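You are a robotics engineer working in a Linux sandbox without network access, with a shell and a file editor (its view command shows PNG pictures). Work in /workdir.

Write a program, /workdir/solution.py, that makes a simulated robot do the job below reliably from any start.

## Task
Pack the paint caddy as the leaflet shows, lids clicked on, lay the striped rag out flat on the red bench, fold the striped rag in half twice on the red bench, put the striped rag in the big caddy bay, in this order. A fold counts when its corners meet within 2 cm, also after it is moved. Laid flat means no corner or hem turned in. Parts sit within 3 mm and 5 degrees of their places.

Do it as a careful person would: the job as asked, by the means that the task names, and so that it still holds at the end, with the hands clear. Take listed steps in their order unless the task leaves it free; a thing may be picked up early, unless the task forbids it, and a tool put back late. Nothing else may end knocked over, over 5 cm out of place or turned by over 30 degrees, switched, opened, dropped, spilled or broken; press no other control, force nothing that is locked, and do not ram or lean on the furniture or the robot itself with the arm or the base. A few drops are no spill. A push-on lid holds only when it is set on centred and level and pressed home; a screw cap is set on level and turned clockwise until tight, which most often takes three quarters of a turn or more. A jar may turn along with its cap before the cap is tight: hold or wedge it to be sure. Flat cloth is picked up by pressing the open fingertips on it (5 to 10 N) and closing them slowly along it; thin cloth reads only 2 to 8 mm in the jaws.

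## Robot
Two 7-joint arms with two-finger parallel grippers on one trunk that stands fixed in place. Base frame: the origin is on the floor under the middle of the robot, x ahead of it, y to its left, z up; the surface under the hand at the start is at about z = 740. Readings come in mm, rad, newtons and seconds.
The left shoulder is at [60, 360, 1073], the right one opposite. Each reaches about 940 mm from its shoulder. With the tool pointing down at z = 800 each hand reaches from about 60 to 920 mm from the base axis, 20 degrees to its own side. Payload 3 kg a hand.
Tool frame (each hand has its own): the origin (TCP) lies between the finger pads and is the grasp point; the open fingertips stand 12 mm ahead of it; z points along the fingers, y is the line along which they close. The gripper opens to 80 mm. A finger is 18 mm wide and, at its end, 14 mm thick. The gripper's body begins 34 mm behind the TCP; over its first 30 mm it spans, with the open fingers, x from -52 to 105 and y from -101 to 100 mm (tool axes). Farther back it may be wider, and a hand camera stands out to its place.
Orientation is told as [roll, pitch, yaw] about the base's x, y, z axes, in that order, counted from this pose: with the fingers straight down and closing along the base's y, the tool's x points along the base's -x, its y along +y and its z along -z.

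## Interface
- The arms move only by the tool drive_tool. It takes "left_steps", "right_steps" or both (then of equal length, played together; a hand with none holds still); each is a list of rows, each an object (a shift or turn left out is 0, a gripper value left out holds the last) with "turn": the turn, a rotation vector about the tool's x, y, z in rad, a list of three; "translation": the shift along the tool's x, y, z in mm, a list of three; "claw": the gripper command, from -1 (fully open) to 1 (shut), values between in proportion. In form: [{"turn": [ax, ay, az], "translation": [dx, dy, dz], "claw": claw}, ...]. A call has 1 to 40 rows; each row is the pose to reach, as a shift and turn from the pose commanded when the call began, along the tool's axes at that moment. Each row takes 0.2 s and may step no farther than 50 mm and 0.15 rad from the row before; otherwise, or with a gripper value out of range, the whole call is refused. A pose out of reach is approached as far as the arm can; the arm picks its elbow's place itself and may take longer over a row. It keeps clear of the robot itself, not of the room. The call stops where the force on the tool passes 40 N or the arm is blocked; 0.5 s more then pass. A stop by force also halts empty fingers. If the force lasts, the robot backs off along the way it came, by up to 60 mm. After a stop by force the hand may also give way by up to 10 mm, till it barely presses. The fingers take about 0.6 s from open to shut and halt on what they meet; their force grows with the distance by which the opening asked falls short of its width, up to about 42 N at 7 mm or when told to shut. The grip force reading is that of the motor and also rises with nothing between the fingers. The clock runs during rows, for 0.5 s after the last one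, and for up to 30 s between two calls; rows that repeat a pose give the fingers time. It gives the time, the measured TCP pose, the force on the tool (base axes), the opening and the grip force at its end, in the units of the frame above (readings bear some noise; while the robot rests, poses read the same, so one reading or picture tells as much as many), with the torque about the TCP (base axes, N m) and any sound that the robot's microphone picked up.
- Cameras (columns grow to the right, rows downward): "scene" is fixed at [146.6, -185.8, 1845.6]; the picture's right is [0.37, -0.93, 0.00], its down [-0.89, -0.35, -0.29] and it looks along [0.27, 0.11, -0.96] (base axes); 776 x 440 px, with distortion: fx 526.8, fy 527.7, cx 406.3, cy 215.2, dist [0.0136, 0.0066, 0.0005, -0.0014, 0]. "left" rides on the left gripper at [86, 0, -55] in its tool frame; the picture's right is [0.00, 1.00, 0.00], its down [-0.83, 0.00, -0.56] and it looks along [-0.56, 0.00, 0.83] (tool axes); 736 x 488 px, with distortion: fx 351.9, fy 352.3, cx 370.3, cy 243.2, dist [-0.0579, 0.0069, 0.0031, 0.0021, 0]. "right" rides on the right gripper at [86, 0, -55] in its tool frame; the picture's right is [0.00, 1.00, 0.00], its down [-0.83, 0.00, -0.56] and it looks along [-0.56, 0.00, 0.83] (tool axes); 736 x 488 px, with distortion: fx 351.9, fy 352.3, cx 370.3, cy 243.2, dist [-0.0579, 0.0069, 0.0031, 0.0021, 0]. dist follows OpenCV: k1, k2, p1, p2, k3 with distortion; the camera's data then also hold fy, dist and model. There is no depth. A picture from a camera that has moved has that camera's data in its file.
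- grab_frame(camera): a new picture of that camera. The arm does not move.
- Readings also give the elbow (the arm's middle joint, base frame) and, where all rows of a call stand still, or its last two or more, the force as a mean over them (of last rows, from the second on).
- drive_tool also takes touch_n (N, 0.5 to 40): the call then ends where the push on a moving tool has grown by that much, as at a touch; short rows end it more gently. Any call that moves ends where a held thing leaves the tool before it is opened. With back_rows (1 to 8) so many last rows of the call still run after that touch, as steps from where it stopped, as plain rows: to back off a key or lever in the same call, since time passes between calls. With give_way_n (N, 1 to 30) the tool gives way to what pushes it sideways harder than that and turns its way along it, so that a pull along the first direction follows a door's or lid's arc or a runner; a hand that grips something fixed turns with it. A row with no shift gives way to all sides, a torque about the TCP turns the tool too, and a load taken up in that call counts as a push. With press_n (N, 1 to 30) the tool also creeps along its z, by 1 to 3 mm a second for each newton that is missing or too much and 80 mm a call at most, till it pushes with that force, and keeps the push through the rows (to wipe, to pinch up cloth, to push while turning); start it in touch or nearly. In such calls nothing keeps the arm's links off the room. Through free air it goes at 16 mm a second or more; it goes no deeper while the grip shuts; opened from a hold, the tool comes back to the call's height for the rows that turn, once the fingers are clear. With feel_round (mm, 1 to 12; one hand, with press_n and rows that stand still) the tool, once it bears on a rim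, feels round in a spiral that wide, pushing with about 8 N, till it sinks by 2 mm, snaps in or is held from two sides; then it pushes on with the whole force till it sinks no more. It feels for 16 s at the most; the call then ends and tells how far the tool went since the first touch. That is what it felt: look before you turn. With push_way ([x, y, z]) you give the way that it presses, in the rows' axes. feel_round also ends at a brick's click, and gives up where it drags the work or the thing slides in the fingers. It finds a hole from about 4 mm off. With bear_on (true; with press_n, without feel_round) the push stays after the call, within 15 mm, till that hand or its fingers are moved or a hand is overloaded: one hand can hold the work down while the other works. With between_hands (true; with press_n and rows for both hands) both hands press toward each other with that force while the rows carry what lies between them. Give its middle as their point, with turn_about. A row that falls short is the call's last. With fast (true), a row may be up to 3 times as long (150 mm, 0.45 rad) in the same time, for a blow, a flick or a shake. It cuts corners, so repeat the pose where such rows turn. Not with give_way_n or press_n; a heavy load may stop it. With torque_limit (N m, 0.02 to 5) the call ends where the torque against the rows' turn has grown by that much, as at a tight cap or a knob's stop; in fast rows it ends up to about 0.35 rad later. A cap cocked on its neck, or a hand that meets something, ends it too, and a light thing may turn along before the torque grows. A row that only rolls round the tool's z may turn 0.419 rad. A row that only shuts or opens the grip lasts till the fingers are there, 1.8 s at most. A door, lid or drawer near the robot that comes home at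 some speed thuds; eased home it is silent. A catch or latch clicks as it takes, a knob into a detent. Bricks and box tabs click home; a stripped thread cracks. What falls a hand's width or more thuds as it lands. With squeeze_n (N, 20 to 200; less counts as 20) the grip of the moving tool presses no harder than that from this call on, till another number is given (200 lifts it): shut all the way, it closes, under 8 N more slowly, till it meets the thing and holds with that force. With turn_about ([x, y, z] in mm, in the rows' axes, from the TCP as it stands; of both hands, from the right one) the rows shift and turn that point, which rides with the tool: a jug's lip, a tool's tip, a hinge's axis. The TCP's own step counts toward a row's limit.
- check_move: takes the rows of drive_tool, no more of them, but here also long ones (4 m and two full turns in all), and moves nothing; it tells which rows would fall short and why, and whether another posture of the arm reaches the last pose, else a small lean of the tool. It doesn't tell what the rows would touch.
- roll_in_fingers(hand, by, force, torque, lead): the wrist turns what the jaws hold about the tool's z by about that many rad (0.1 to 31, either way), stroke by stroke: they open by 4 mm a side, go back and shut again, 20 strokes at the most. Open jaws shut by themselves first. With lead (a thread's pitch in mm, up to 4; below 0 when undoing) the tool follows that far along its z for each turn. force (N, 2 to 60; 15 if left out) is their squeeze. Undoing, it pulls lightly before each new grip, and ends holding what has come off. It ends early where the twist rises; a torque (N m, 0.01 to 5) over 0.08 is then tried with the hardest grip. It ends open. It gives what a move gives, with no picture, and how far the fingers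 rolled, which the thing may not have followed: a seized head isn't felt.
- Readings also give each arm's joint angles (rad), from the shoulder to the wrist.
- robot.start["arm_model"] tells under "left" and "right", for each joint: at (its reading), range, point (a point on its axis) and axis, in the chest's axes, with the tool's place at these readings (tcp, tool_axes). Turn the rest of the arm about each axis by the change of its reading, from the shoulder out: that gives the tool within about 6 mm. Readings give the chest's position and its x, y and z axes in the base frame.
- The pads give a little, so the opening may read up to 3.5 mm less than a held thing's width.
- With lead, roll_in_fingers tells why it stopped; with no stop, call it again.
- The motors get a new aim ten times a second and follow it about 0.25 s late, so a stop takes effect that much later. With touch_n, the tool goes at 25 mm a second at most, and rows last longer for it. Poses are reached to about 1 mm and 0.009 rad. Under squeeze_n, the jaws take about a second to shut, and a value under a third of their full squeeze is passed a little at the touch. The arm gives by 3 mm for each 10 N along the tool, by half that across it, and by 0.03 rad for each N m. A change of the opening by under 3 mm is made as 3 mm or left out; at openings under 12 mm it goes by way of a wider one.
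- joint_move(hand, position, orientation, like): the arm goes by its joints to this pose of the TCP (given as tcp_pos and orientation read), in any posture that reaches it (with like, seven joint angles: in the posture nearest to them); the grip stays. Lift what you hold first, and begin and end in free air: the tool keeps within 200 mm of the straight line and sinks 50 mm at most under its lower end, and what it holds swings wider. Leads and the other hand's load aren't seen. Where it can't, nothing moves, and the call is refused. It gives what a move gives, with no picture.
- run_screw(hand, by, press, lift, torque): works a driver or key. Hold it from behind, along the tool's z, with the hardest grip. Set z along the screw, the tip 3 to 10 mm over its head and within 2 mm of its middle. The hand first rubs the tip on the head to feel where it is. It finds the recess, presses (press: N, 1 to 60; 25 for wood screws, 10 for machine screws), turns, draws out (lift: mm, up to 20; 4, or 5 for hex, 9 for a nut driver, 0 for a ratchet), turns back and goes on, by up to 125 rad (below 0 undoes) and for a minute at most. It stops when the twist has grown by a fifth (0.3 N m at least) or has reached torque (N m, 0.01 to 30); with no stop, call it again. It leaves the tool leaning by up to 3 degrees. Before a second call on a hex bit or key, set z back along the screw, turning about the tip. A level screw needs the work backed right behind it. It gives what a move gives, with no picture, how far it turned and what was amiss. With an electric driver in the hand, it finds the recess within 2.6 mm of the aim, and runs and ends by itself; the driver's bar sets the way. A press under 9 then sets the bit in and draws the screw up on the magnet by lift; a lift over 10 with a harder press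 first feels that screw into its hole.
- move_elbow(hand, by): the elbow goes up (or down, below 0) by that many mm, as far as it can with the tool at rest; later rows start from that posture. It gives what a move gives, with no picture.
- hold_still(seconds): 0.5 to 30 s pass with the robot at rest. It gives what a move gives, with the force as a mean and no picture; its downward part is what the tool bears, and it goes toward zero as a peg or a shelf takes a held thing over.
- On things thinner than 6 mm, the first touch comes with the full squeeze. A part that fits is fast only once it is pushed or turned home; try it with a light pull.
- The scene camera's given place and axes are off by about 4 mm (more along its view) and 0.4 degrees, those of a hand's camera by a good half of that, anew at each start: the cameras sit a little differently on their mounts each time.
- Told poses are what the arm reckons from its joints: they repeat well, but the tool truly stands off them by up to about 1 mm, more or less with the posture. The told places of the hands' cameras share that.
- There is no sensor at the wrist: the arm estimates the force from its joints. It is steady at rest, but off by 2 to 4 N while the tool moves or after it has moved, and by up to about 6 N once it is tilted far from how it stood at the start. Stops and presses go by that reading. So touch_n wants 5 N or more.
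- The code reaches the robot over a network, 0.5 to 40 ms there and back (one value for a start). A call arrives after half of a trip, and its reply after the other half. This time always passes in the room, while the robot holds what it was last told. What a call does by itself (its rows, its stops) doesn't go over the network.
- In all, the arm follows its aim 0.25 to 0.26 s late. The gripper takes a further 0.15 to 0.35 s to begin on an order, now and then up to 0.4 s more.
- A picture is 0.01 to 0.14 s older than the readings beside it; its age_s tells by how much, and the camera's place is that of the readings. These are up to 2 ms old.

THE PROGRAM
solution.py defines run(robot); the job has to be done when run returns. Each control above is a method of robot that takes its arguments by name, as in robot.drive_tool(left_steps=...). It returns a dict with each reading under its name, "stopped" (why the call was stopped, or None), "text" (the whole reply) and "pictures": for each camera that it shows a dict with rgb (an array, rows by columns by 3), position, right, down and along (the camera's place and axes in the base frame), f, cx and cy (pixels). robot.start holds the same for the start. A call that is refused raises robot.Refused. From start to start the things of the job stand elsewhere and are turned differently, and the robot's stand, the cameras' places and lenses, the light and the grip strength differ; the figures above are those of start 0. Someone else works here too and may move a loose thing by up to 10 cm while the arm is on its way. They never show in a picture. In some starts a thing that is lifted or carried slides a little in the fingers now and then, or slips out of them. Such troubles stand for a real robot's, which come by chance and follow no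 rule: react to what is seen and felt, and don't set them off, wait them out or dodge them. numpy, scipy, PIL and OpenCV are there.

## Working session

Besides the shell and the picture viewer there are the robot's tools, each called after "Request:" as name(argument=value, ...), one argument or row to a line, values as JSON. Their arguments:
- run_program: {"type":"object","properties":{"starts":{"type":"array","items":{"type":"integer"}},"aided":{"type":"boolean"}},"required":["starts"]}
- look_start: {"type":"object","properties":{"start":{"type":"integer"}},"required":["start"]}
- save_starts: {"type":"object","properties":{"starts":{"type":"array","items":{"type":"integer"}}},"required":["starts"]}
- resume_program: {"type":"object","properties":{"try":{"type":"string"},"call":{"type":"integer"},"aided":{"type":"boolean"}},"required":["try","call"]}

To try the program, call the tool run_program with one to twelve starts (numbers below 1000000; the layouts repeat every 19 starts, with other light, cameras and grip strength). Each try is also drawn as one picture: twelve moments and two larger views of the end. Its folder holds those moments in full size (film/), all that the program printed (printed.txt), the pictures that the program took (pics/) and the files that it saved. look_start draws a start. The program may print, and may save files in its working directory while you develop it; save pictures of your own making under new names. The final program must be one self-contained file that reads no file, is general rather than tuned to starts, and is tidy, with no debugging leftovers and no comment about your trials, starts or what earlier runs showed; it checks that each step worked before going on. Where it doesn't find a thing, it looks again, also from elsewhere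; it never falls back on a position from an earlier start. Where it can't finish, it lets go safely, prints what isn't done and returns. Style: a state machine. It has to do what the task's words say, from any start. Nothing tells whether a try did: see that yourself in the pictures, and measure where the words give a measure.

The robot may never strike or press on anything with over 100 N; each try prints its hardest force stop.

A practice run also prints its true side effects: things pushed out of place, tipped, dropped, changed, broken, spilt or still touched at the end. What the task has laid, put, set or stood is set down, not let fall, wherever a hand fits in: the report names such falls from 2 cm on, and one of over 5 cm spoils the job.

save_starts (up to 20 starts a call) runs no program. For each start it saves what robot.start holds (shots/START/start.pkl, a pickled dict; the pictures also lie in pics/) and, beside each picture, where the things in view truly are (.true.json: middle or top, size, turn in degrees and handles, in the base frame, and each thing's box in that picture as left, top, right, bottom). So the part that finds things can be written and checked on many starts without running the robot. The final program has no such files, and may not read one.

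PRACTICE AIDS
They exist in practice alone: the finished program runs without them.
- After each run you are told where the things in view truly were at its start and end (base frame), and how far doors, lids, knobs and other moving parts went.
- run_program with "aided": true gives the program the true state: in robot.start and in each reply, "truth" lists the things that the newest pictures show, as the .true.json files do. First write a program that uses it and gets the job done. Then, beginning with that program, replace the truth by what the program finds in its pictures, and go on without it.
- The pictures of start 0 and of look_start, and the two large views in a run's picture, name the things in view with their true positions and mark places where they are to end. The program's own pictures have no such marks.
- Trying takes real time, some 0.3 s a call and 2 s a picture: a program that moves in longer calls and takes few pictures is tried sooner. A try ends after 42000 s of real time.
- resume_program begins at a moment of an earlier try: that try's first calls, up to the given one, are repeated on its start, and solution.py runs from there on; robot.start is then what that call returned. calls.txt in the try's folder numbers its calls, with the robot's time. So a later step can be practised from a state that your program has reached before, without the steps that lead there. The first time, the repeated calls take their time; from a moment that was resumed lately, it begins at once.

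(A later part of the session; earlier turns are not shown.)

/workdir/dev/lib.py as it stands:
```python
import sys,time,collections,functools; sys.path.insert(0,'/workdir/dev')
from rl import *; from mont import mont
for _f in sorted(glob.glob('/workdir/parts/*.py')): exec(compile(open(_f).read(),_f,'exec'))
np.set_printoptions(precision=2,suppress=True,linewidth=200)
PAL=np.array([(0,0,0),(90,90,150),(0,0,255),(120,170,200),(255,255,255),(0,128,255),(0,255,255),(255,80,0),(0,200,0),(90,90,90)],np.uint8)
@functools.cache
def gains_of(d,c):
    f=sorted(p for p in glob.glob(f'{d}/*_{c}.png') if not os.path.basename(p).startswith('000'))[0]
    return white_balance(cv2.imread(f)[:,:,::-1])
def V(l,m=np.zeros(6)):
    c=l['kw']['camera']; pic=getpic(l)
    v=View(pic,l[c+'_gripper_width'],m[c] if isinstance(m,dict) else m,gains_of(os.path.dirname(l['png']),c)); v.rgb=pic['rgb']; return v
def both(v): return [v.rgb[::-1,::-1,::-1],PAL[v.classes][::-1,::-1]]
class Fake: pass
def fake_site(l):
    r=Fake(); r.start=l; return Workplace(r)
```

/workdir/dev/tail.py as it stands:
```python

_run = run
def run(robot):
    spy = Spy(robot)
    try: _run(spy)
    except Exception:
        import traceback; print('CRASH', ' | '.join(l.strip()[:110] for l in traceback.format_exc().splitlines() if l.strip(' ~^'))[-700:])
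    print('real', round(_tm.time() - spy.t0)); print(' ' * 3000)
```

```bash
cd /workdir; cat dev/t_dry.py dev/x7.py dev/build.sh
```

```text
from lib import *
import traceback
def layout(s):
    T={}
    for f in glob.glob(f'/workdir/shots/{s}/pics/*.true.json'):
        j=json.load(open(f)); j=j if isinstance(j,list) else j.get('things',j)
        T.update({t['name']:t for t in j})
    return T
LF=[(262,235),(232,177),(234,220),(233,207),(188,229),(259,282),(191,151),(245,240),(241,248),(166,132),(193,166),(244,255),(240,297),(216,140),(228,175),(223,160),(223,215),(205,259),(246,254)]
class Bot:
    class Refused(Exception): pass
    def __init__(s):
        s.p={h:PARKING[h] for h in HANDS}; s.w={h:80 for h in HANDS}; s.start=s.read(); s.t=0; s.worst={}; s.state=''
    def read(s,stopped=None):
        r={'stopped':stopped,'text':''}
        for h,(p,a) in s.p.items():
            r[h+'_tcp_pos']=p; r[h+'_orientation']=Rotation.from_matrix(a@FINGERS_DOWN).as_euler('xyz'); r[h+'_gripper_width']=max(s.w[h],3); r[h+'_joint angles']=[0]*7
        return r
    def drive_tool(s,**kw):
        for h in HANDS:
            p,a=s.p[h]
            for st in kw.get(h+'_steps',[]):
                q,b=p+a@st['translation'],a@turned(st['turn'])
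                assert norm(q-s.p[h][0])<=50 and norm(turn_between(b,s.p[h][1]))<=.15
                s.p[h]=q,b
                if 'claw' in st: s.w[h]=(1-st['claw'])*40
                for k,v in (('far',stretch(h,q,b)-700),('near',235-stretch(h,q,b)),('twist',100*(abs(angles(h,q,b)[1])-2.7)),('hit',-clearance(q,b,s.w[h],s.obs))):
                    if v>0: s.worst[s.state,h,k]=max(s.worst.get((s.state,h,k),0),round(v))
        s.t+=.5+.2*len(kw.get('left_steps') or kw['right_steps'])
        return s.read('the force on the tool' if kw.get('touch_n')==5 else None)
def poly(site,pts,stripe=0.0):
    g=Grid(site.bench,640,2.0); m=cv2.fillPoly(np.zeros(g.xy.shape[:2],np.uint8),[((np.array(pts)-g.origin)/2)[:,::-1].round().astype(np.int32)],1)>0
    return Outline(g,m,(g.xy@heading(stripe+math.pi/2))%48<8,m|~m)
def dry(s,verbose=False):
    T=layout(s); b=Bot(); site=Workplace(b); f=Folder(site)
    xy=lambda t:np.array(t.get('centre',t.get('top')))[:2]
    cad=xy(next(t for n,t in T.items() if n=='paint caddy')); site.caddy=at(cad,0); site.bench=at(cad+(155,275),0)
    site.leaflet=at(cad+LF[s%19]-(0,210),0)
    site.packed=set(PARTS); site.mounts={h:np.zeros(6) for h in HANDS}; b.obs=site.obstacles()
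    rag=T['striped rag']; c=np.array(rag['own_corners'])[:,:2]; f.spot=np.array(rag['centre'][:2])
    site.look=lambda h:None; site.find_caddy_from_above=lambda:site.look_at("right", at(placed(site.caddy, BAY_MIDDLE + (50, 0)), CADDY_FLOOR), 330, attitude(site.caddy[2], 0.5))
    cur=[poly(site,[c[2],c[2]-(280,0),c[2]-(300,60),c[2]-(280,120),c[2]-(40,140),c[2]-(0,90)])]; lanes=[]
    def see(hand,spot,distance):
        site.look_at(hand,at(spot+(0.2*distance,0),740),distance,attitude(0,.5))
        f.outline=cur[0]; return cur[0]
    f.see=see; dr=f.drape; chir=(-1)**(s//19+s)*CH
    def drape(frame,ways,path,size,*a,**k):
        l=dr(frame,ways,path,size,*a,**k); lanes.append(((l-site.caddy)*(1,1,57.3)).round().astype(int).tolist())
        way=-np.sign(within(l,f.spot)[0]); lanes[-1].append(int(way))
        if path is TRAIL_PATH: cur[0]=poly(site,placed(l,[(0,0),(-240,90),(-480,0),(-240,-90)]),l[2]+chir*.6); lanes.pop()
        elif path is SPAN_PATH: cur[0]=poly(site,placed(l,[(0,255),(-way*230,105),(-way*170,0),(-way*230,-105),(0,-255)]),l[2]+math.pi/2+(way*.57 if LONG else -way*.57)); lanes.pop()
        else: d,e=size[0]-28,214; cur[0]=poly(site,placed(l,[(way*18,e),(-way*d,e),(-way*d,-e),(way*18,-e)]),l[2]+math.pi/2)
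        return l
    f.drape=drape
    def fa(frame,l,reach):
        d,e=((218,146),(148,109))[f.folds]; cur[0]=poly(site,placed(l,[(0,e),(d,e),(d,-e),(0,-e)])); return l
    f.find_again=fa; f.left_behind=lambda s:False; ne=f.is_neat; f.is_neat=lambda:ne() and f.spreads>=int(os.environ.get('SP',1)); f.fold_once=f.fold_twice=f.fold_over; tu=f.turn_rag
    def turn():
        r=tu(); cur[0]=poly(site,placed(at(f.spot,f.yaw),QUADRANTS*(74,109))); return r
    f.turn_rag=turn; sh=f.stroke_hem
    def stroke(l,g,i,onward):
        sh(l,g,i,onward); d,e=((218,146),(148,109))[f.folds-1]; cur[0]=poly(site,placed(subframe(l,-onward,0),[(0,e),(d,e),(d,-e),(0,-e)])); lanes[-1].append(round(onward))
    f.stroke_hem=stroke
    pp=f.pinch_pose
    def pinch_pose(hand,spot,yaw,*a):
        r=pp(hand,spot,yaw,*a)
        if not r: print('  nopinch',b.state,hand,spot.round(),[(l,round(stretch(hand,at(spot,PINCH_Z),attitude(yaw,-l))),round(clearance(at(spot,PINCH_Z),attitude(yaw,-l),46,b.obs))) for l in (a[0] if a else (0,))])
        return r
    f.pinch_pose=pinch_pose
    ln=f.lane
    def lane(fp,stations,later,yaws,spots=None):
        r=ln(fp,stations,later,yaws,spots)
        if r is None and b.state=='SPREAD_RAG':
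            l=site.caddy+(-145,465,-.1); print('  room',site.room(placed(l,fp)).min().round(), {h:(p.round(),Rotation.from_matrix(a@FINGERS_DOWN).as_euler('xyz')) for h,(p,a) in stations[0].items()})
            for poses in stations: print('   ',[(h[0],round(stretch(h,p,a)),round(145*leeway(p)),round(site.above_furniture(p+HAND_HULL@a.T).min())) for h,(p,a) in shifted(poses,l,0).items()])
        return r
    f.lane=lane
    st=State.READ_RAG; n=0
    try:
        while st is not State.CHECK_BAY and n<22:
            b.state=st.name; n+=1; st=getattr(f,st.name.lower())()
    except Setback as e: print('  SETBACK',b.state,e)
    print(LONG,s,site.bench[:2],n,round(b.t),str(lanes).replace(' ',''),' '.join(f'{k[0][:7]}/{k[1][0]}/{k[2]}={v}' for k,v in b.worst.items()))
import lib; lib.print=lambda *a:None; lib.match_pattern=lambda v,p,z,m,*a:(m,1)
for LONG,CH in eval(os.environ.get("K","((1,1),(1,-1),(0,1))")):
    for s in map(int,sys.argv[1:] or range(19)): dry(s)

def T(site, tag, frame=None, cam='scene'):
    if cam: site.robot.grab_frame(camera=cam)
    t = site.robot.truth['striped rag']; c = np.array(t['own_corners'], float)
    if frame is not None: c = within(frame, c)
    print('RAG', tag, (c - (0, 0, 740)).round().astype(int).tolist(), t['lies_open'], t['top_z'] - 740, 'w', [site.arms.width(h) for h in HANDS], '#', site.robot.n)
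    return c
_fa = Folder.find_again
def _find_again(self, frame, guess, reach):
    l = _fa(self, frame, guess, reach); self.last = l
    print('RAG refound', ((l - guess) * (1, 1, 57.3)).round(1).tolist()); T(self.site, 'mid', l, None)
    return l
Folder.find_again = _find_again
_lh = Folder.let_hem_go
def _lgo(self, way):
    fr = getattr(self, 'last', None)
    T(self.site, 'over', fr, None)
    if fr is not None: print('RAG hands', [(within(fr, self.arms.place(h)) - (0, 0, 740)).round().tolist() for h in HANDS])
    _lh(self, way)
    T(self.site, 'gone', fr, 'left'); self.site.robot.grab_frame(camera='right')
Folder.let_hem_go = _lgo
_sh = Folder.stroke_hem
def _stroke(self, *a):
    _sh(self, *a); T(self.site, 'stroked', subframe(self.last, -a[-1], 0), 'left'); self.site.robot.grab_frame(camera='right'); self.last = None
Folder.stroke_hem = _stroke
_pt = Folder.pull_taut
def _pull(self, slack):
    fr = between(self.arms.aim['right'][0], self.arms.aim['left'][0]); T(self.site, f"lifted {norm(self.arms.aim['right'][0] - self.arms.aim['left'][0]) / 2:.0f}", fr, 'left')
    r = _pt(self, slack); T(self.site, f'taut {r:.0f}', fr, 'left'); self.site.robot.grab_frame(camera='right')
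    return r
Folder.pull_taut = _pull
def go_on(f, state, n):
    steps = dict(FOLD_ONCE=f.fold_over, FOLD_TWICE=f.fold_over)
    for _ in range(n):
        print('==', state.name, round(_tm.time() - f.site.robot.t0), '#', f.site.robot.n)
        if state in (State.DONE, State.HANG_RAG): break
        state = (steps.get(state.name) or getattr(f, state.name.lower()))()
_lb = Folder.left_behind
def _left(self, source):
    r = _lb(self, source); T(self.site, f'behind {r}', source, 'right')
    return r
Folder.left_behind = _left
_pi = Folder.pinch
def _pinch(self, poses, opening, anchor=(0, 0), check=True):
    _pi(self, poses, opening, anchor, check)
    if not check:
        for h in HANDS: self.site.robot.grab_frame(camera=h)
Folder.pinch = _pinch
#!/bin/bash
cd /workdir; cat parts/*.py dev/spy.py "$@" dev/tail.py > solution.py; python3 -c "import ast;ast.parse(open('/workdir/solution.py').read())" && wc -l solution.py
```

```bash
cd /workdir; cat parts/10_motion.py parts/30_cell.py
```

```text
import enum
import itertools
import math

import cv2
import numpy as np
from scipy import ndimage
from scipy.optimize import least_squares
from scipy.spatial.transform import Rotation

HANDS = ("left", "right")
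OTHER = {"left": "right", "right": "left"}
SIDE = {"left": 1.0, "right": -1.0}
UP = np.array([0.0, 0.0, 1.0])
FINGERS_DOWN = np.diag([-1.0, 1.0, -1.0])
TIP = 12.0
JAW = 80.0
SHOULDER = {hand: np.array([60.0, 360.0 * SIDE[hand], 1073.0]) for hand in HANDS}
WRIST_NEAR, WRIST_FAR = 235.0, 700.0
HAND_HULL = np.array([(x, side * y, z) for x, y, z in (
    (0, 36, TIP), (0, 56, -15), (-52, 101, -34), (0, 101, -34), (40, 101, -34), (108, 30, -34), (-85, 30, -100),
    (85, 30, -100), (-85, 85, -100), (0, 85, -100), (85, 85, -100), (-85, 85, -250), (85, 85, -250))
    for side in (-1, 1)])


class Setback(Exception):
    """A step did not work as it should."""


def attitude(yaw=0.0, pitch=0.0, roll=0.0):
    """Tool axes (as columns) for an orientation in the robot's convention."""
    return Rotation.from_euler("xyz", [roll, pitch, yaw]).as_matrix() @ FINGERS_DOWN


def turned(vector):
    return Rotation.from_rotvec(vector).as_matrix()


def turn_between(a, b):
    """Rotation vector, in the axes of a, that takes the axes a to the axes b."""
    return Rotation.from_matrix(a.T @ b).as_rotvec()


def wrap(angle, period=2 * math.pi):
    return (angle + period / 2) % period - period / 2


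def heading(angle):
    return np.array([math.cos(angle), math.sin(angle)])


def bearing(vector):
    return math.atan2(vector[1], vector[0])


def norm(vector):
    return float(np.linalg.norm(vector))


def unit(vector):
    return np.asarray(vector, float) / max(norm(vector), 1e-9)


def at(xy, z):
    return np.array([xy[0], xy[1], z], float)


def stretch(hand, place, axes=FINGERS_DOWN):
    """Distance from the shoulder to the wrist with the tool at this pose."""
    arm = np.asarray(place, float) - 207 * axes[:, 2] - SHOULDER[hand]
    along = arm @ axes[:, 2]
    return np.hypot(along, np.sqrt(np.maximum((arm * arm).sum(axis=-1) - along ** 2, 0)) - 88)


def angles(hand, place, axes):
    """Yaw, pitch and roll of a pose, the yaw wound as the wrist can take it, and the wrist's twist."""
    roll, pitch, yaw = Rotation.from_matrix(axes @ FINGERS_DOWN).as_euler("xyz")
    outward = bearing(place - 207 * axes[:, 2] - SHOULDER[hand])
    twist = wrap(SIDE[hand] * (yaw - outward) + 0.785)
    return np.array([outward + SIDE[hand] * (twist - 0.785), pitch, roll]), twist


def in_reach(hand, place, axes, spare=0.0):
    return (WRIST_NEAR <= stretch(hand, place, axes) <= WRIST_FAR - spare
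            and abs(angles(hand, place, axes)[1]) < 2.7)


def clearance(place, axes, opening, points):
    """How far the hand at this pose stays from points that stand on the bench."""
    x, y, z = ((points - place) @ axes).T
    y, half = abs(y), opening / 2
    parts = [(-10, 10, half, half + 16, TIP), (-11, 11, half, half + 28, -15),
             (-52, 40, -1e3, 101, -34), (40, 108, -1e3, 30, -34), (-85, 85, -1e3, 85, -100)]
    return min(np.max([x0 - x, x - x1, y0 - y, y - y1, 2 * (z - front)], axis=0).min()
               for x0, x1, y0, y1, front in parts)


def lowest_of_hand(place, axes, opening):
    corners = [(x, y * side, z) for side in (-1, 1) for x, y, z in (
        (-9, opening / 2 + 14, TIP), (9, opening / 2 + 14, TIP), (-52, 101, -34), (40, 101, -34), (105, 30, -34))]
    return float((place + np.array(corners) @ axes.T)[:, 2].min())


class Arms:
    """Moves the hands through poses given in the base frame."""

    def __init__(self, robot):
        self.robot = robot
        self.reading = robot.start
        self.aim = {hand: self.pose(hand) for hand in HANDS}
        self.heard = ""

    def pose(self, hand):
        roll, pitch, yaw = self.reading[hand + "_orientation"]
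        return np.array(self.reading[hand + "_tcp_pos"], float), attitude(yaw, pitch, roll)

    def place(self, hand):
        return self.pose(hand)[0]

    def width(self, hand):
        return float(self.reading[hand + "_gripper_width"])

    def force(self, hand):
        return np.array(self.reading[hand + "_contact_force"], float)

    def _steps(self, hand, poses):
        origin, axes = self.aim[hand]
        steps = []
        for place, facing, opening in poses:
            step = {"translation": (axes.T @ (place - origin)).tolist(), "turn": turn_between(axes, facing).tolist()}
            if opening is not None:
                step["claw"] = float(np.clip(1 - 2 * opening / JAW, -1, 1))
            steps.append(step)
        return steps

    def allows(self, hand, route):
        steps = self._steps(hand, [(place, axes, None) for place, axes in route])
        return "short" not in self.robot.check_move(**{hand + "_steps": steps})["text"]

    def play(self, rows, **options):
        """Play rows of (place, axes, opening or None) for each hand; true if a wanted touch ended them."""
        for first in range(0, len(next(iter(rows.values()))), 40):
            part = {hand: poses[first:first + 40] for hand, poses in rows.items()}
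            steps = {hand + "_steps": self._steps(hand, poses) for hand, poses in part.items()}
            self.reading = self.robot.drive_tool(**steps, **options)
            stopped, text = self.reading["stopped"], self.reading["text"]
            self.heard += "".join(line for line in text.splitlines() if line.startswith("heard"))
            missed = 0.0
            for hand, poses in part.items():
                (place, facing, _), (here, axes) = poses[-1], self.pose(hand)
                off = max(norm(here - place), 125 * norm(turn_between(axes, facing)))
                self.aim[hand] = (here, axes) if stopped or off > 5 or "press_n" in options else (place, facing)
                missed = max(missed, off)
            if stopped and "touch_n" in options and "the force on the tool" in stopped:
                return True
            if stopped:
                raise Setback(f"the move was stopped ({stopped})")
            if "out of reach" in text and missed > 6:
                raise Setback("a hand fell short of its aim")
        return False

    def unwind(self, hand, place, axes):
        """Go to a pose in free air by the joints, ending with the elbow up."""
        (yaw, pitch, roll), twist = angles(hand, place, axes)
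        like = [-SIDE[hand] * bearing(place - SHOULDER[hand]), -0.1, 0.0, 2.2, 0.0, 1.0 + pitch, twist - 0.785]
        self.reading = self.robot.joint_move(hand=hand, position=place.tolist(), like=[float(q) for q in like],
                                             orientation=[float(roll), float(pitch), float(wrap(yaw))])
        self.aim[hand] = self.pose(hand)

    def route(self, hand, place, axes, height):
        """Poses that lead up to a height, across, round the shoulder if need be, and down to a pose."""
        start, facing = self.aim[hand]
        first, last = at(start, max(start[2], height)), at(place, max(place[2], height))
        before, after = angles(hand, first, facing)[0], angles(hand, last, axes)[0]
        route = [(first, facing)]
        for share in np.arange(1, 6) / 6:
            via, turn = first + share * (last - first), attitude(*(before + share * (after - before)))
            while stretch(hand, via, turn) < WRIST_NEAR + 10:
                via = via + 5 * unit(at(via - SHOULDER[hand], 0))
            route.append((via, turn))
        return route + [(last, axes), (np.asarray(place, float), axes)]

    def travel(self, routes, speed=240.0, spin=0.7, opening=None, **options):
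        """Take hands along routes of (place, axes) together, easing in and out."""
        legs = {}
        for hand, route in routes.items():
            poses = [self.aim[hand]] + [(np.asarray(p, float), a) for p, a in route]
            times = [max(norm(b[0] - a[0]) / speed, norm(turn_between(a[1], b[1])) / spin, 1e-6)
                     for a, b in zip(poses, poses[1:])]
            legs[hand] = poses, np.concatenate([[0.0], np.cumsum(times)])
        needed = max(times[-1] for _, times in legs.values()) / 0.2
        count = 1
        while True:
            index = np.arange(count)
            pace = np.minimum(1.0, (np.minimum(index, index[::-1]) + 1) * 0.4)
            if pace.sum() >= needed:
                break
            count += 1
        rows = {}
        for hand, (poses, times) in legs.items():
            rows[hand] = []
            gap = opening.get(hand) if isinstance(opening, dict) else opening
            for t in np.cumsum(pace) / pace.sum() * times[-1]:
                k = int(np.clip(np.searchsorted(times, t) - 1, 0, len(poses) - 2))
                share = (t - times[k]) / (times[k + 1] - times[k])
                (p, a), (q, b) = poses[k], poses[k + 1]
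                rows[hand].append((p + share * (q - p), a @ turned(share * turn_between(a, b)), gap))
        return self.play(rows, **options)

    def move(self, hand, place, axes=None, **options):
        return self.travel({hand: [(place, self.aim[hand][1] if axes is None else axes)]}, **options)

    def jaws(self, hands, openings, **options):
        """Step the fingers through these openings with the hands at rest."""
        return self.play({hand: [(*self.aim[hand], gap) for gap in openings] for hand in hands}, **options)


# ---------------------------------------------------------------- the workplace

class State(enum.Enum):
    SURVEY = enum.auto()
    CHOOSE = enum.auto()
    SEARCH = enum.auto()
    NUDGE = enum.auto()
    PICK = enum.auto()
    SET_DOWN = enum.auto()
    SEAT_POT = enum.auto()
    FIT_LID = enum.auto()
    LAY_BRUSH = enum.auto()
    TRIM_BRUSH = enum.auto()
    CHECK_CADDY = enum.auto()
    READ_RAG = enum.auto()
    HANG_RAG = enum.auto()
    SPAN_RAG = enum.auto()
    SPREAD_RAG = enum.auto()
    SMOOTH_RAG = enum.auto()
    FOLD_ONCE = enum.auto()
    FOLD_TWICE = enum.auto()
    TURN_RAG = enum.auto()
    STOW_RAG = enum.auto()
    CENTRE_RAG = enum.auto()
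    CHECK_BAY = enum.auto()
    RECOVER = enum.auto()
    GIVE_UP = enum.auto()
    DONE = enum.auto()


BENCH_HALF = np.array([350.0, 625.0])
BARE = (BENCH, RED)
NOT_BARE = votes(set(range(HIDDEN)) - set(BARE))
BENCH_PATTERN = [(border(*(BENCH_HALF + gap), 30), votes(BARE) if gap < 0 else NOT_BARE, 1.0) for gap in (-14, -4, 4, 14)]
# The leaflet's frame: the origin is the middle of its lower edge, and it leans back along x.
PAPER = votes((WHITE, WOOD))
LEAFLET_PATTERN = [(patch(4, 16, -204, 204, 2, 24), PAPER, 3.0), (patch(60, 180, -200, 200, 3, 10), PAPER, 2.0),
                   (patch(-14, -5, -204, 204, 2, 24), votes(BARE), 3.0),
                   (patch(4, 60, -218, 218, 5, 2), votes(BARE), 1.5)]
LEAFLET_SLOPE, LEAFLET_TOP = 1.9, BENCH_Z + 265
LEAFLET_POINTS = np.array([(x, y, min(BENCH_Z + 10 + LEAFLET_SLOPE * x, LEAFLET_TOP))
                           for x, y in patch(0, 195, -210, 210, 14, 22)])
CADDY_POINTS = np.array([at(xy, CADDY_TOP) for xy in np.vstack(
    [border(139, 164, 36), patch(-139, 139, -112, -26, 28, 7)])])
OVERVIEWS = [{"left": ((590, 150, 1190), (0, 0.75, 0)), "right": ((600, -380, 1190), (0, 0.8, 0))},
             {"left": ((570, 360, 1180), (0, 0.4, 0)), "right": ((510, -220, 1180), (0, 0.4, 0))},
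             {"left": ((680, 450, 1130), (-0.3, 0.55, 0)), "right": ((460, -80, 1150), (0.3, 0.6, 0))}]
PARKING = {"left": (np.array([400.0, 680.0, 1000.0]), attitude(0.5)),
           "right": (np.array([560.0, -400.0, 1070.0]), attitude(0.0, 0.35, 0.45))}


class Workplace:
    """The robot, and what it has found out about the bench and the things on it."""

    def __init__(self, robot):
        self.robot = robot
        self.arms = Arms(robot)
        self.mounts, self.gains, self.doubts = {}, {}, 0
        self.bench = self.caddy = self.leaflet = None
        self.things = {}
        self.packed = set()
        self.busy = []
        self.grid = Grid((620, 0), 760, 4.0)
        self.bare = np.zeros(self.grid.xy.shape[:2], bool)
        self.clutter = np.zeros((0, 3))

    def look(self, hand):
        picture = self.robot.grab_frame(camera=hand)["pictures"][hand]
        if hand not in self.gains:
            self.gains[hand] = white_balance(picture["rgb"])
        return View(picture, self.arms.width(hand), self.mounts.get(hand, np.zeros(6)), self.gains[hand])

    def look_at(self, hand, target, distance, axes):
        """Point the hand's camera at a place from this distance and take a picture."""
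        place = target - axes @ (CAMERA_PLACE + distance * CAMERA_AXES[2])
        outward = unit(at(place - SHOULDER[hand], 0))
        for _ in range(60):
            span = stretch(hand, place, axes)
            if WRIST_NEAR + 15 < span < WRIST_FAR - 10 and clearance(place, axes, JAW, self.obstacles()) > 25:
                break
            place = place + (8 * outward if span <= WRIST_NEAR + 15 else 3 * UP - 8 * outward)
        self.go(hand, place, axes, opening=JAW)
        return self.look(hand)

    def overview(self, number):
        """A picture from each hand, high above the bench."""
        poses = OVERVIEWS[number % len(OVERVIEWS)]
        self.arms.travel({hand: self.way(hand, np.array(place, float), attitude(*turn))
                          for hand, (place, turn) in poses.items()}, opening=JAW)
        return [self.look(hand) for hand in HANDS]

    def goal(self, name):
        """A pot, a lid or the brush where the leaflet shows it."""
        kind, paint = name
        spot, z = {"pot": (HOLES.get(paint), CADDY_FLOOR + 31), "lid": (HOLES.get(paint), CADDY_FLOOR + 60),
                   "brush": (SLOT_MIDDLE, SLOT_FLOOR + BRUSH_THICK / 2)}[kind]
        return Thing(kind, paint, at(placed(self.caddy, spot), z), turned(UP * self.caddy[2]))

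    def ground(self, xy):
        """Height of what a thing at this place stands on."""
        local = within(self.caddy, xy[:2])
        if (abs(local) > CADDY_HALF).any():
            return BENCH_Z
        return CADDY_FLOOR if (abs(local - BAY_MIDDLE) < BAY_HALF).all() else CADDY_TOP

    def on_bench(self, points, margin):
        return (abs(within(self.bench, points)[..., :2]) < BENCH_HALF - margin).all(axis=-1)

    def beside_caddy(self, points):
        """Distance of points from the caddy's sides."""
        return np.linalg.norm(np.maximum(abs(within(self.caddy, points)[..., :2]) - CADDY_HALF, 0), axis=-1)

    def beside_leaflet(self, points):
        local = within(self.leaflet, points)[..., :2] - (100, 0)
        return np.linalg.norm(np.maximum(abs(local) - (100, 210), 0), axis=-1)

    def room(self, points):
        """Distance of points from the bench's edges, the caddy and the leaflet."""
        inside = (BENCH_HALF - abs(within(self.bench, points)[..., :2])).min(axis=-1)
        return np.min([inside, self.beside_caddy(points), self.beside_leaflet(points)], axis=0)

    def above_furniture(self, points):
        """How well points in space keep clear of the caddy and the leaflet."""
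        height = points[..., 2]
        before = (height - BENCH_Z - 10) / LEAFLET_SLOPE - within(self.leaflet, points)[..., 0]
        leaflet = np.max([self.beside_leaflet(points), before, height - LEAFLET_TOP], axis=0) - 11
        return np.minimum(leaflet, np.maximum(self.beside_caddy(points), 2 * (height - CADDY_TOP)))

    def obstacles(self, without=None):
        parts = [self.clutter, np.array([[0.0, 0.0, 0.0]])]
        parts += [thing.outline() for name, thing in self.things.items() if name != without]
        parts += [self.goal(name).outline() for name in self.packed if name != without]
        parts += [placed(pose, points) for pose, points in ((self.caddy, CADDY_POINTS), (self.leaflet, LEAFLET_POINTS))
                  if pose is not None]
        return np.vstack(parts)

    def lifted(self, place, axes, opening):
        """The lowest place above this one at which the hand is clear of everything."""
        points = self.obstacles()
        while clearance(place, axes, opening, points) < 6:
            place = place + 2 * UP
        return place

    def way(self, hand, place, axes, load=None):
        """The lowest route on which the hand and its load pass over everything."""
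        points = self.obstacles(load.name if load else None)
        start = self.arms.aim[hand][0]
        floor = BENCH_Z + 60 if norm((place - start)[:2]) > 15 else BENCH_Z
        for height in np.arange(max(min(start[2], place[2]), floor), BENCH_Z + 330, 10).tolist() + [BENCH_Z + 330]:
            route = self.arms.route(hand, place, axes, height)
            poses = [(p + share * (q - p), a @ turned(share * turn_between(a, b)))
                     for (p, a), (q, b) in zip(route, route[1:-1]) for share in (0.0, 0.25, 0.5, 0.75, 1.0)]
            if all(self._passes(*pose, points, load) for pose in poses):
                break
        return route

    @staticmethod
    def _passes(place, axes, points, load):
        points = points[(abs(points - place)[:, :2] < 230).all(axis=1) & (points[:, 2] > place[2] - 130)]
        if load is not None:
            shape = load.carried(place, axes).outline()
            low, high = shape.min(axis=0) - (20, 20, 16), shape.max(axis=0) + (20, 20, 1e3)
            if low[2] < BENCH_Z + 10 or ((points > low) & (points < high)).all(axis=1).any():
                return False
        return not len(points) or min(clearance(place, axes, gap, points) for gap in (0, JAW)) > 24

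    def go(self, hand, place, axes, load=None, opening=None):
        """Take a hand to a pose while the other one, unless it holds the rag, gets out of its way."""
        routes = {hand: self.way(hand, place, axes, load)}
        other = OTHER[hand]
        aside, facing = PARKING[other]
        aside = aside + (0, SIDE[other] * max(420 - SIDE[other] * (aside - place)[1], 0), 0)
        if other not in self.busy and norm(self.arms.aim[other][0] - aside) > 20:
            routes[other] = self.way(other, aside, facing)
        self.arms.travel(routes, opening={hand: opening})

    def find_furniture(self, views):
        """Find the bench, the caddy and the leaflet, and blank out the last two; true if all are known."""
        if self.bench is None:
            bench, score = match_pattern(views, BENCH_PATTERN, BENCH_Z, (650, 0), 300,
                                         np.radians(np.arange(-16, 16.1, 1)), 4.0)
            if score < 0.2:
                return False
            self.bench = bench
        caddy, score = max((find_pattern([view], CADDY_PATTERN, CADDY_TOP, self.bench, 520) for view in views[1::2]),
                           key=lambda found: found[1])
        if score < 0.45:
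            return False
        self.caddy = caddy
        for view in views:
            self.hide_caddy(view)
        leaflet, score = match_pattern(views, LEAFLET_PATTERN, BENCH_Z, self.bench, 520,
                                       self.bench[2] + np.radians(np.arange(-40, 40.1, 2)), 4.0)
        if score > 0.3 and self.on_bench(placed(leaflet, (100, 0)), 60):
            self.leaflet = leaflet
        for view in views if self.leaflet is not None else ():
            self.hide_leaflet(view)
        return self.leaflet is not None

    def hide_caddy(self, view):
        view.hide(placed(self.caddy, [at(xy, z) for xy in border(*CADDY_HALF, 6) for z in (BENCH_Z, CADDY_TOP)]))

    def hide_leaflet(self, view):
        view.hide(placed(self.leaflet, np.vstack([LEAFLET_POINTS, np.minimum(LEAFLET_POINTS, BENCH_Z)])))

    def find_caddy_from_above(self):
        """Look down into the big bay and note where the caddy is; gives the picture."""
        for distance in (330, 430):
            view = self.look_at("right", at(placed(self.caddy, BAY_MIDDLE + (50, 0)), CADDY_FLOOR), distance,
                                attitude(self.caddy[2], 0.5))
            pose, score = find_pattern([view], CADDY_PATTERN, CADDY_TOP, self.caddy, 130)
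            if score > 0.3:
                self.caddy = fit_edges(view, pose, CADDY_EDGES)[0]
                return view
        raise Setback("the caddy is not to be seen")

    def calibrate_camera(self, hand):
        """Find how the hand's camera sits on its mount by looking at the caddy from several sides."""
        target = at(placed(self.caddy, (-20, -50 if hand == "right" else 20)), CADDY_TOP)
        outward = bearing(target - SHOULDER[hand])
        stands = {"right": ((0.8, 0.35, 330), (0.0, 0.0, 240), (-0.8, 0.35, 300)),
                  "left": ((0.6, 0.0, 400), (0.0, -0.2, 330), (-0.6, 0.0, 400))}[hand]
        views = [self.look_at(hand, target, distance + 25 * self.doubts, attitude(outward + yaw, pitch))
                 for yaw, pitch, distance in stands]
        mount, caddy, agreement = max((calibrate(views, self.caddy, depth) for depth in range(-12, 13, 6)),
                                      key=lambda fit: fit[2])
        if agreement < 0.76 - 0.08 * self.doubts or norm(mount[:3]) > 22:
            self.doubts += 1
            raise Setback(f"the {hand} camera's pictures of the caddy disagree")
        self.mounts[hand] = mount
        if hand == "right":
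            self.caddy = caddy

    def confirm_caddy(self, view, load=None):
        """Refine the caddy's pose in a close picture; false if it is not where it was."""
        blockers = [self.goal(name) for name in self.packed] + ([load] if load else [])
        pose, support, agreement = fit_edges(view, self.caddy, CADDY_EDGES, [b for b in blockers if b.kind in SIZES])
        needed = (0, 21) if load and load.kind == "brush" else (8, 30)
        if (support < needed).any() or agreement < 0.55 or norm((pose - self.caddy)[:2]) > 6:
            return False
        if support[0] > 15:
            self.caddy = pose
        return True

    def map_bench(self, views):
        """Note where the bench is bare, and take whatever else lies on it for a heap of cloth."""
        cells = self.grid.level(BENCH_Z)
        seen = np.array([view.classes_at(cells) for view in views])
        usable = self.on_bench(cells, 8) & (self.beside_caddy(cells) > 6) & (self.beside_leaflet(cells) > 6)
        self.bare = np.isin(seen, BARE).any(axis=0)
        for thing in self.things.values():
            index = np.round((thing.outline()[:, 1::-1] - self.grid.origin[::-1]) / self.grid.cell).astype(np.int32)
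            under = cv2.fillConvexPoly(np.zeros(self.bare.shape, np.uint8), cv2.convexHull(index), 1)
            self.bare |= ndimage.binary_dilation(under, iterations=2)
        heap = ndimage.binary_opening(usable & ~self.bare & (seen != HIDDEN).any(axis=0), iterations=4)
        blobs, count = ndimage.label(heap)
        pale = ndimage.sum_labels((seen == WHITE).any(axis=0), blobs, np.arange(count + 1)) * self.grid.cell ** 2
        heap &= pale[blobs] > 4000
        depth = ndimage.distance_transform_edt(heap) * self.grid.cell
        self.clutter = np.dstack([self.grid.xy, BENCH_Z + np.minimum(8 + 1.6 * depth, 65)])[::2, ::2][heap[::2, ::2]]
        self.bare = usable & ~heap & (seen != HIDDEN).any(axis=0)

    def retreat(self):
        """Lift the free hands clear, and bring an arm whose elbow has swung out back to an easy posture."""
        arms = self.arms
        for hand in sorted(set(HANDS) - set(self.busy), key=lambda h: -arms.place(h)[2]):
            place, axes = arms.aim[hand]
            apart = at(place - arms.aim[OTHER[hand]][0], 0)
            clear = at(place + unit(apart) * np.clip(290 - norm(apart), 0, 50), max(place[2], BENCH_Z + 170))
            try:
                if norm(clear - place) > 1:
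                    arms.move(hand, clear)
                cramped = abs(arms.reading[hand + "_joint angles"][2]) > 1.0
            except Setback:
                cramped = arms.place(hand)[2] > BENCH_Z + 120
            if cramped:
                arms.unwind(hand, *PARKING[hand])
```

```bash
cd /workdir; cat dev/e6.py dev/lib.py dev/rl.py dev/ed.py dev/mksite.py
```

```text
# ---- dev hooks
_TAB = np.array([[531.0, 46.0], [640.0, 79.0], [627.0, 158.0], [654.0, 35.0], [681.0, 46.0], [681.0, 96.0], [631.0, 196.0], [688.0, 162.0], [731.0, 196.0], [631.0, 46.0], [581.0, 96.0], [581.0, 46.0], [616.0, -42.0], [669.0, 177.0], [631.0, 46.0], [731.0, 196.0], [699.0, 20.0], [679.0, 84.0], [632.0, 85.0]])
_ch = Folder.check_hold
def _check_hold(self):
    for h in self.site.busy: self.site.robot.grab_frame(camera=h)
    _ch(self)
Folder.check_hold = _check_hold
def _true(f, tag, frame=None):
    t = f.site.robot.truth.get('striped rag')
    if t:
        c = np.array(t['own_corners'], float)
        if frame is not None: c = within(frame, c)
        d = c[:, None] - c
        print('TRUE', tag, c.round().astype(int).tolist(), 'xy', round(np.linalg.norm(d[..., :2], axis=2).max()), '3d', round(np.linalg.norm(d, axis=2).max()), t['lies_open'], t['top_z'])
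_ne = Folder.is_neat
def _is_neat(self):
    r = _ne(self); o = self.outline
    print('QUAD', self.folds, r, side_lengths(self.corners).round().tolist(), o.gaps(self.corners).round().tolist(), round(o.area / np.prod(FOLDED_SIZES[self.folds]), 3))
    if r or self.folds: _true(self, self.folds)
    return r
Folder.is_neat = _is_neat
_rs = run_states
CAP = 4300
def run_states(robot, steps, state):
    def wrap_(k, f):
        def g():
            print('==', k.name, getattr(f.__self__, 'name', ''), round(_tm.time() - robot.t0))
            if _tm.time() - robot.t0 > CAP and k.name not in ('READ_RAG', 'CHECK_BAY', 'STOW_RAG'): raise RuntimeError('cap')
            return f()
        return g
    if State.READ_RAG in steps: variant(robot)
    else: robot.layout = int(np.linalg.norm(_TAB - robot.truth['striped rag']['centre'][:2], axis=1).argmin()) if 'striped rag' in robot.truth else 0
    return _rs(robot, {k: wrap_(k, f) for k, f in steps.items()}, state)
def variant(robot): pass
import sys,time,collections,functools; sys.path.insert(0,'/workdir/dev')
from rl import *; from mont import mont
for _f in sorted(glob.glob('/workdir/parts/*.py')): exec(compile(open(_f).read(),_f,'exec'))
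np.set_printoptions(precision=2,suppress=True,linewidth=200)
PAL=np.array([(0,0,0),(90,90,150),(0,0,255),(120,170,200),(255,255,255),(0,128,255),(0,255,255),(255,80,0),(0,200,0),(90,90,90)],np.uint8)
@functools.cache
def gains_of(d,c):
    f=sorted(p for p in glob.glob(f'{d}/*_{c}.png') if not os.path.basename(p).startswith('000'))[0]
    return white_balance(cv2.imread(f)[:,:,::-1])
def V(l,m=np.zeros(6)):
    c=l['kw']['camera']; pic=getpic(l)
    v=View(pic,l[c+'_gripper_width'],m[c] if isinstance(m,dict) else m,gains_of(os.path.dirname(l['png']),c)); v.rgb=pic['rgb']; return v
def both(v): return [v.rgb[::-1,::-1,::-1],PAL[v.classes][::-1,::-1]]
class Fake: pass
def fake_site(l):
    r=Fake(); r.start=l; return Workplace(r)
import pickle,glob,os,sys,json,cv2,numpy as np
def readlog(d):
    L=[]
    with open(d+'/log.pkl','rb') as f:
        while True:
            try: L.append(pickle.load(f))
            except EOFError: break
    prev={}; known={}
    for l in L[::-1]: known.update({t['name']:t for t in l.get('truth') or []})
    for l in L:
        l['fresh']=[t['name'] for t in l.get('truth') or []]
        known.update({t['name']:t for t in l.get('truth') or []}); l['truth']=list(known.values())
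    for l in L:
        if 'left_tcp_pos' in l: prev={k:v for k,v in l.items() if k.startswith(('left_','right_','time'))}
        else: l.update(prev)
    pics=sorted([p for p in glob.glob(d+'/pics/*.png') if not os.path.basename(p).startswith('000')],key=lambda p:int(os.path.basename(p).split('_')[0]))
    G=[l for l in L if l['call']=='grab_frame']
    for l,p in zip(G,pics[len(pics)-len(G):] if len(pics)>=len(G) else pics): l['png']=p
    return L
def getpic(l):
    c=l['kw']['camera']; d=dict(l['cams'][c]); d['rgb']=np.ascontiguousarray(cv2.imread(l['png'])[:,:,::-1]); return d
def tagged(d):
    tags=[l[4:].strip() for l in open(d+'/printed.txt') if l.startswith('PIC')]
    return list(zip(tags,[l for l in readlog(d) if l['call']=='grab_frame']))
def tr(l,n):
    return next((t for t in l.get('truth') or [] if t['name']==n),None)
def states(d):
    """pictures with the state they were taken in"""
    import re
    st={}; cur=''
    for line in open(d+'/printed.txt'):
        if line.startswith('=='): cur=line[3:].strip()
        m=re.match(r'\s+#(\d+) ',line)
        if m: st[int(m.group(1))]=cur
    return [(st.get(l['n'],''),l) for l in readlog(d) if l['call']=='grab_frame']
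class Ed:
    def __init__(s,f): s.f='/workdir/'+f; s.s=open(s.f).read()
    def rep(s,a,b):
        assert s.s.count(a)==1,(s.s.count(a),a)
        s.s=s.s.replace(a,b); return s
    def cut(s,a,b,new):
        i=s.s.index(a); j=s.s.index(b,i) if b else len(s.s); s.s=s.s[:i]+new+s.s[j:]; return s
    def save(s): open(s.f,'w').write(s.s)
from lib import *
def mksite(d):
    f=d+'/site.pkl'
    S=states(d)
    site=fake_site(S[0][1]); site.packed=set(PARTS)
    if not os.path.exists(f):
        R=[l for s,l in S if s==S[0][0]]
        site.find_furniture([V(l) for l in R[:-6]])
        cal=lambda ls,c:max((calibrate([V(l) for l in ls],c,dp) for dp in (-8,0,8)),key=lambda r:r[2])
        fit={h:cal([l for l in R[-6:] if l['kw']['camera']==h],site.caddy) for h in HANDS}
        t=tr(next(l for s,l in S if s.startswith('READ_RAG')),'paint caddy'); c=np.array([*t.get('centre',t.get('top'))[:2],fit['right'][1][2]])
        pickle.dump(dict(bench=site.bench,leaflet=site.leaflet,caddy=c,mounts={h:fit[h][0] for h in HANDS}),open(f,'wb'))
    site.__dict__.update(pickle.load(open(f,'rb')))
    return site,S
def outline_of(site,l):
    site.arms.reading=l; c=l['kw']['camera']; v=V(l,site.mounts)
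    return rag_on_bench(site,[Folder(site).blanked(c,v)]),v
def code(d):
    s,_=mksite(d); a=lambda v:f'np.array({np.round(v,5).tolist()})'
    return f"""
def dev_site(robot):
    robot.start = robot.hold_still(seconds=0.5); site = Workplace(robot); site.packed = set(PARTS)
    site.bench, site.caddy, site.leaflet = {a(s.bench)}, {a(s.caddy)}, {a(s.leaflet)}
    site.mounts = dict(right={a(s.mounts['right'])}, left={a(s.mounts['left'])})
    site.gains = dict(right={a(gains_of(d+'/pics','right'))}, left={a(gains_of(d+'/pics','left'))})
    return site
"""
if __name__=='__main__':
    if len(sys.argv)==2: open('/workdir/dev/site.py.txt','w').write(code(sys.argv[1]))
    else:
        for d in sys.argv[1:]: mksite(d)
```

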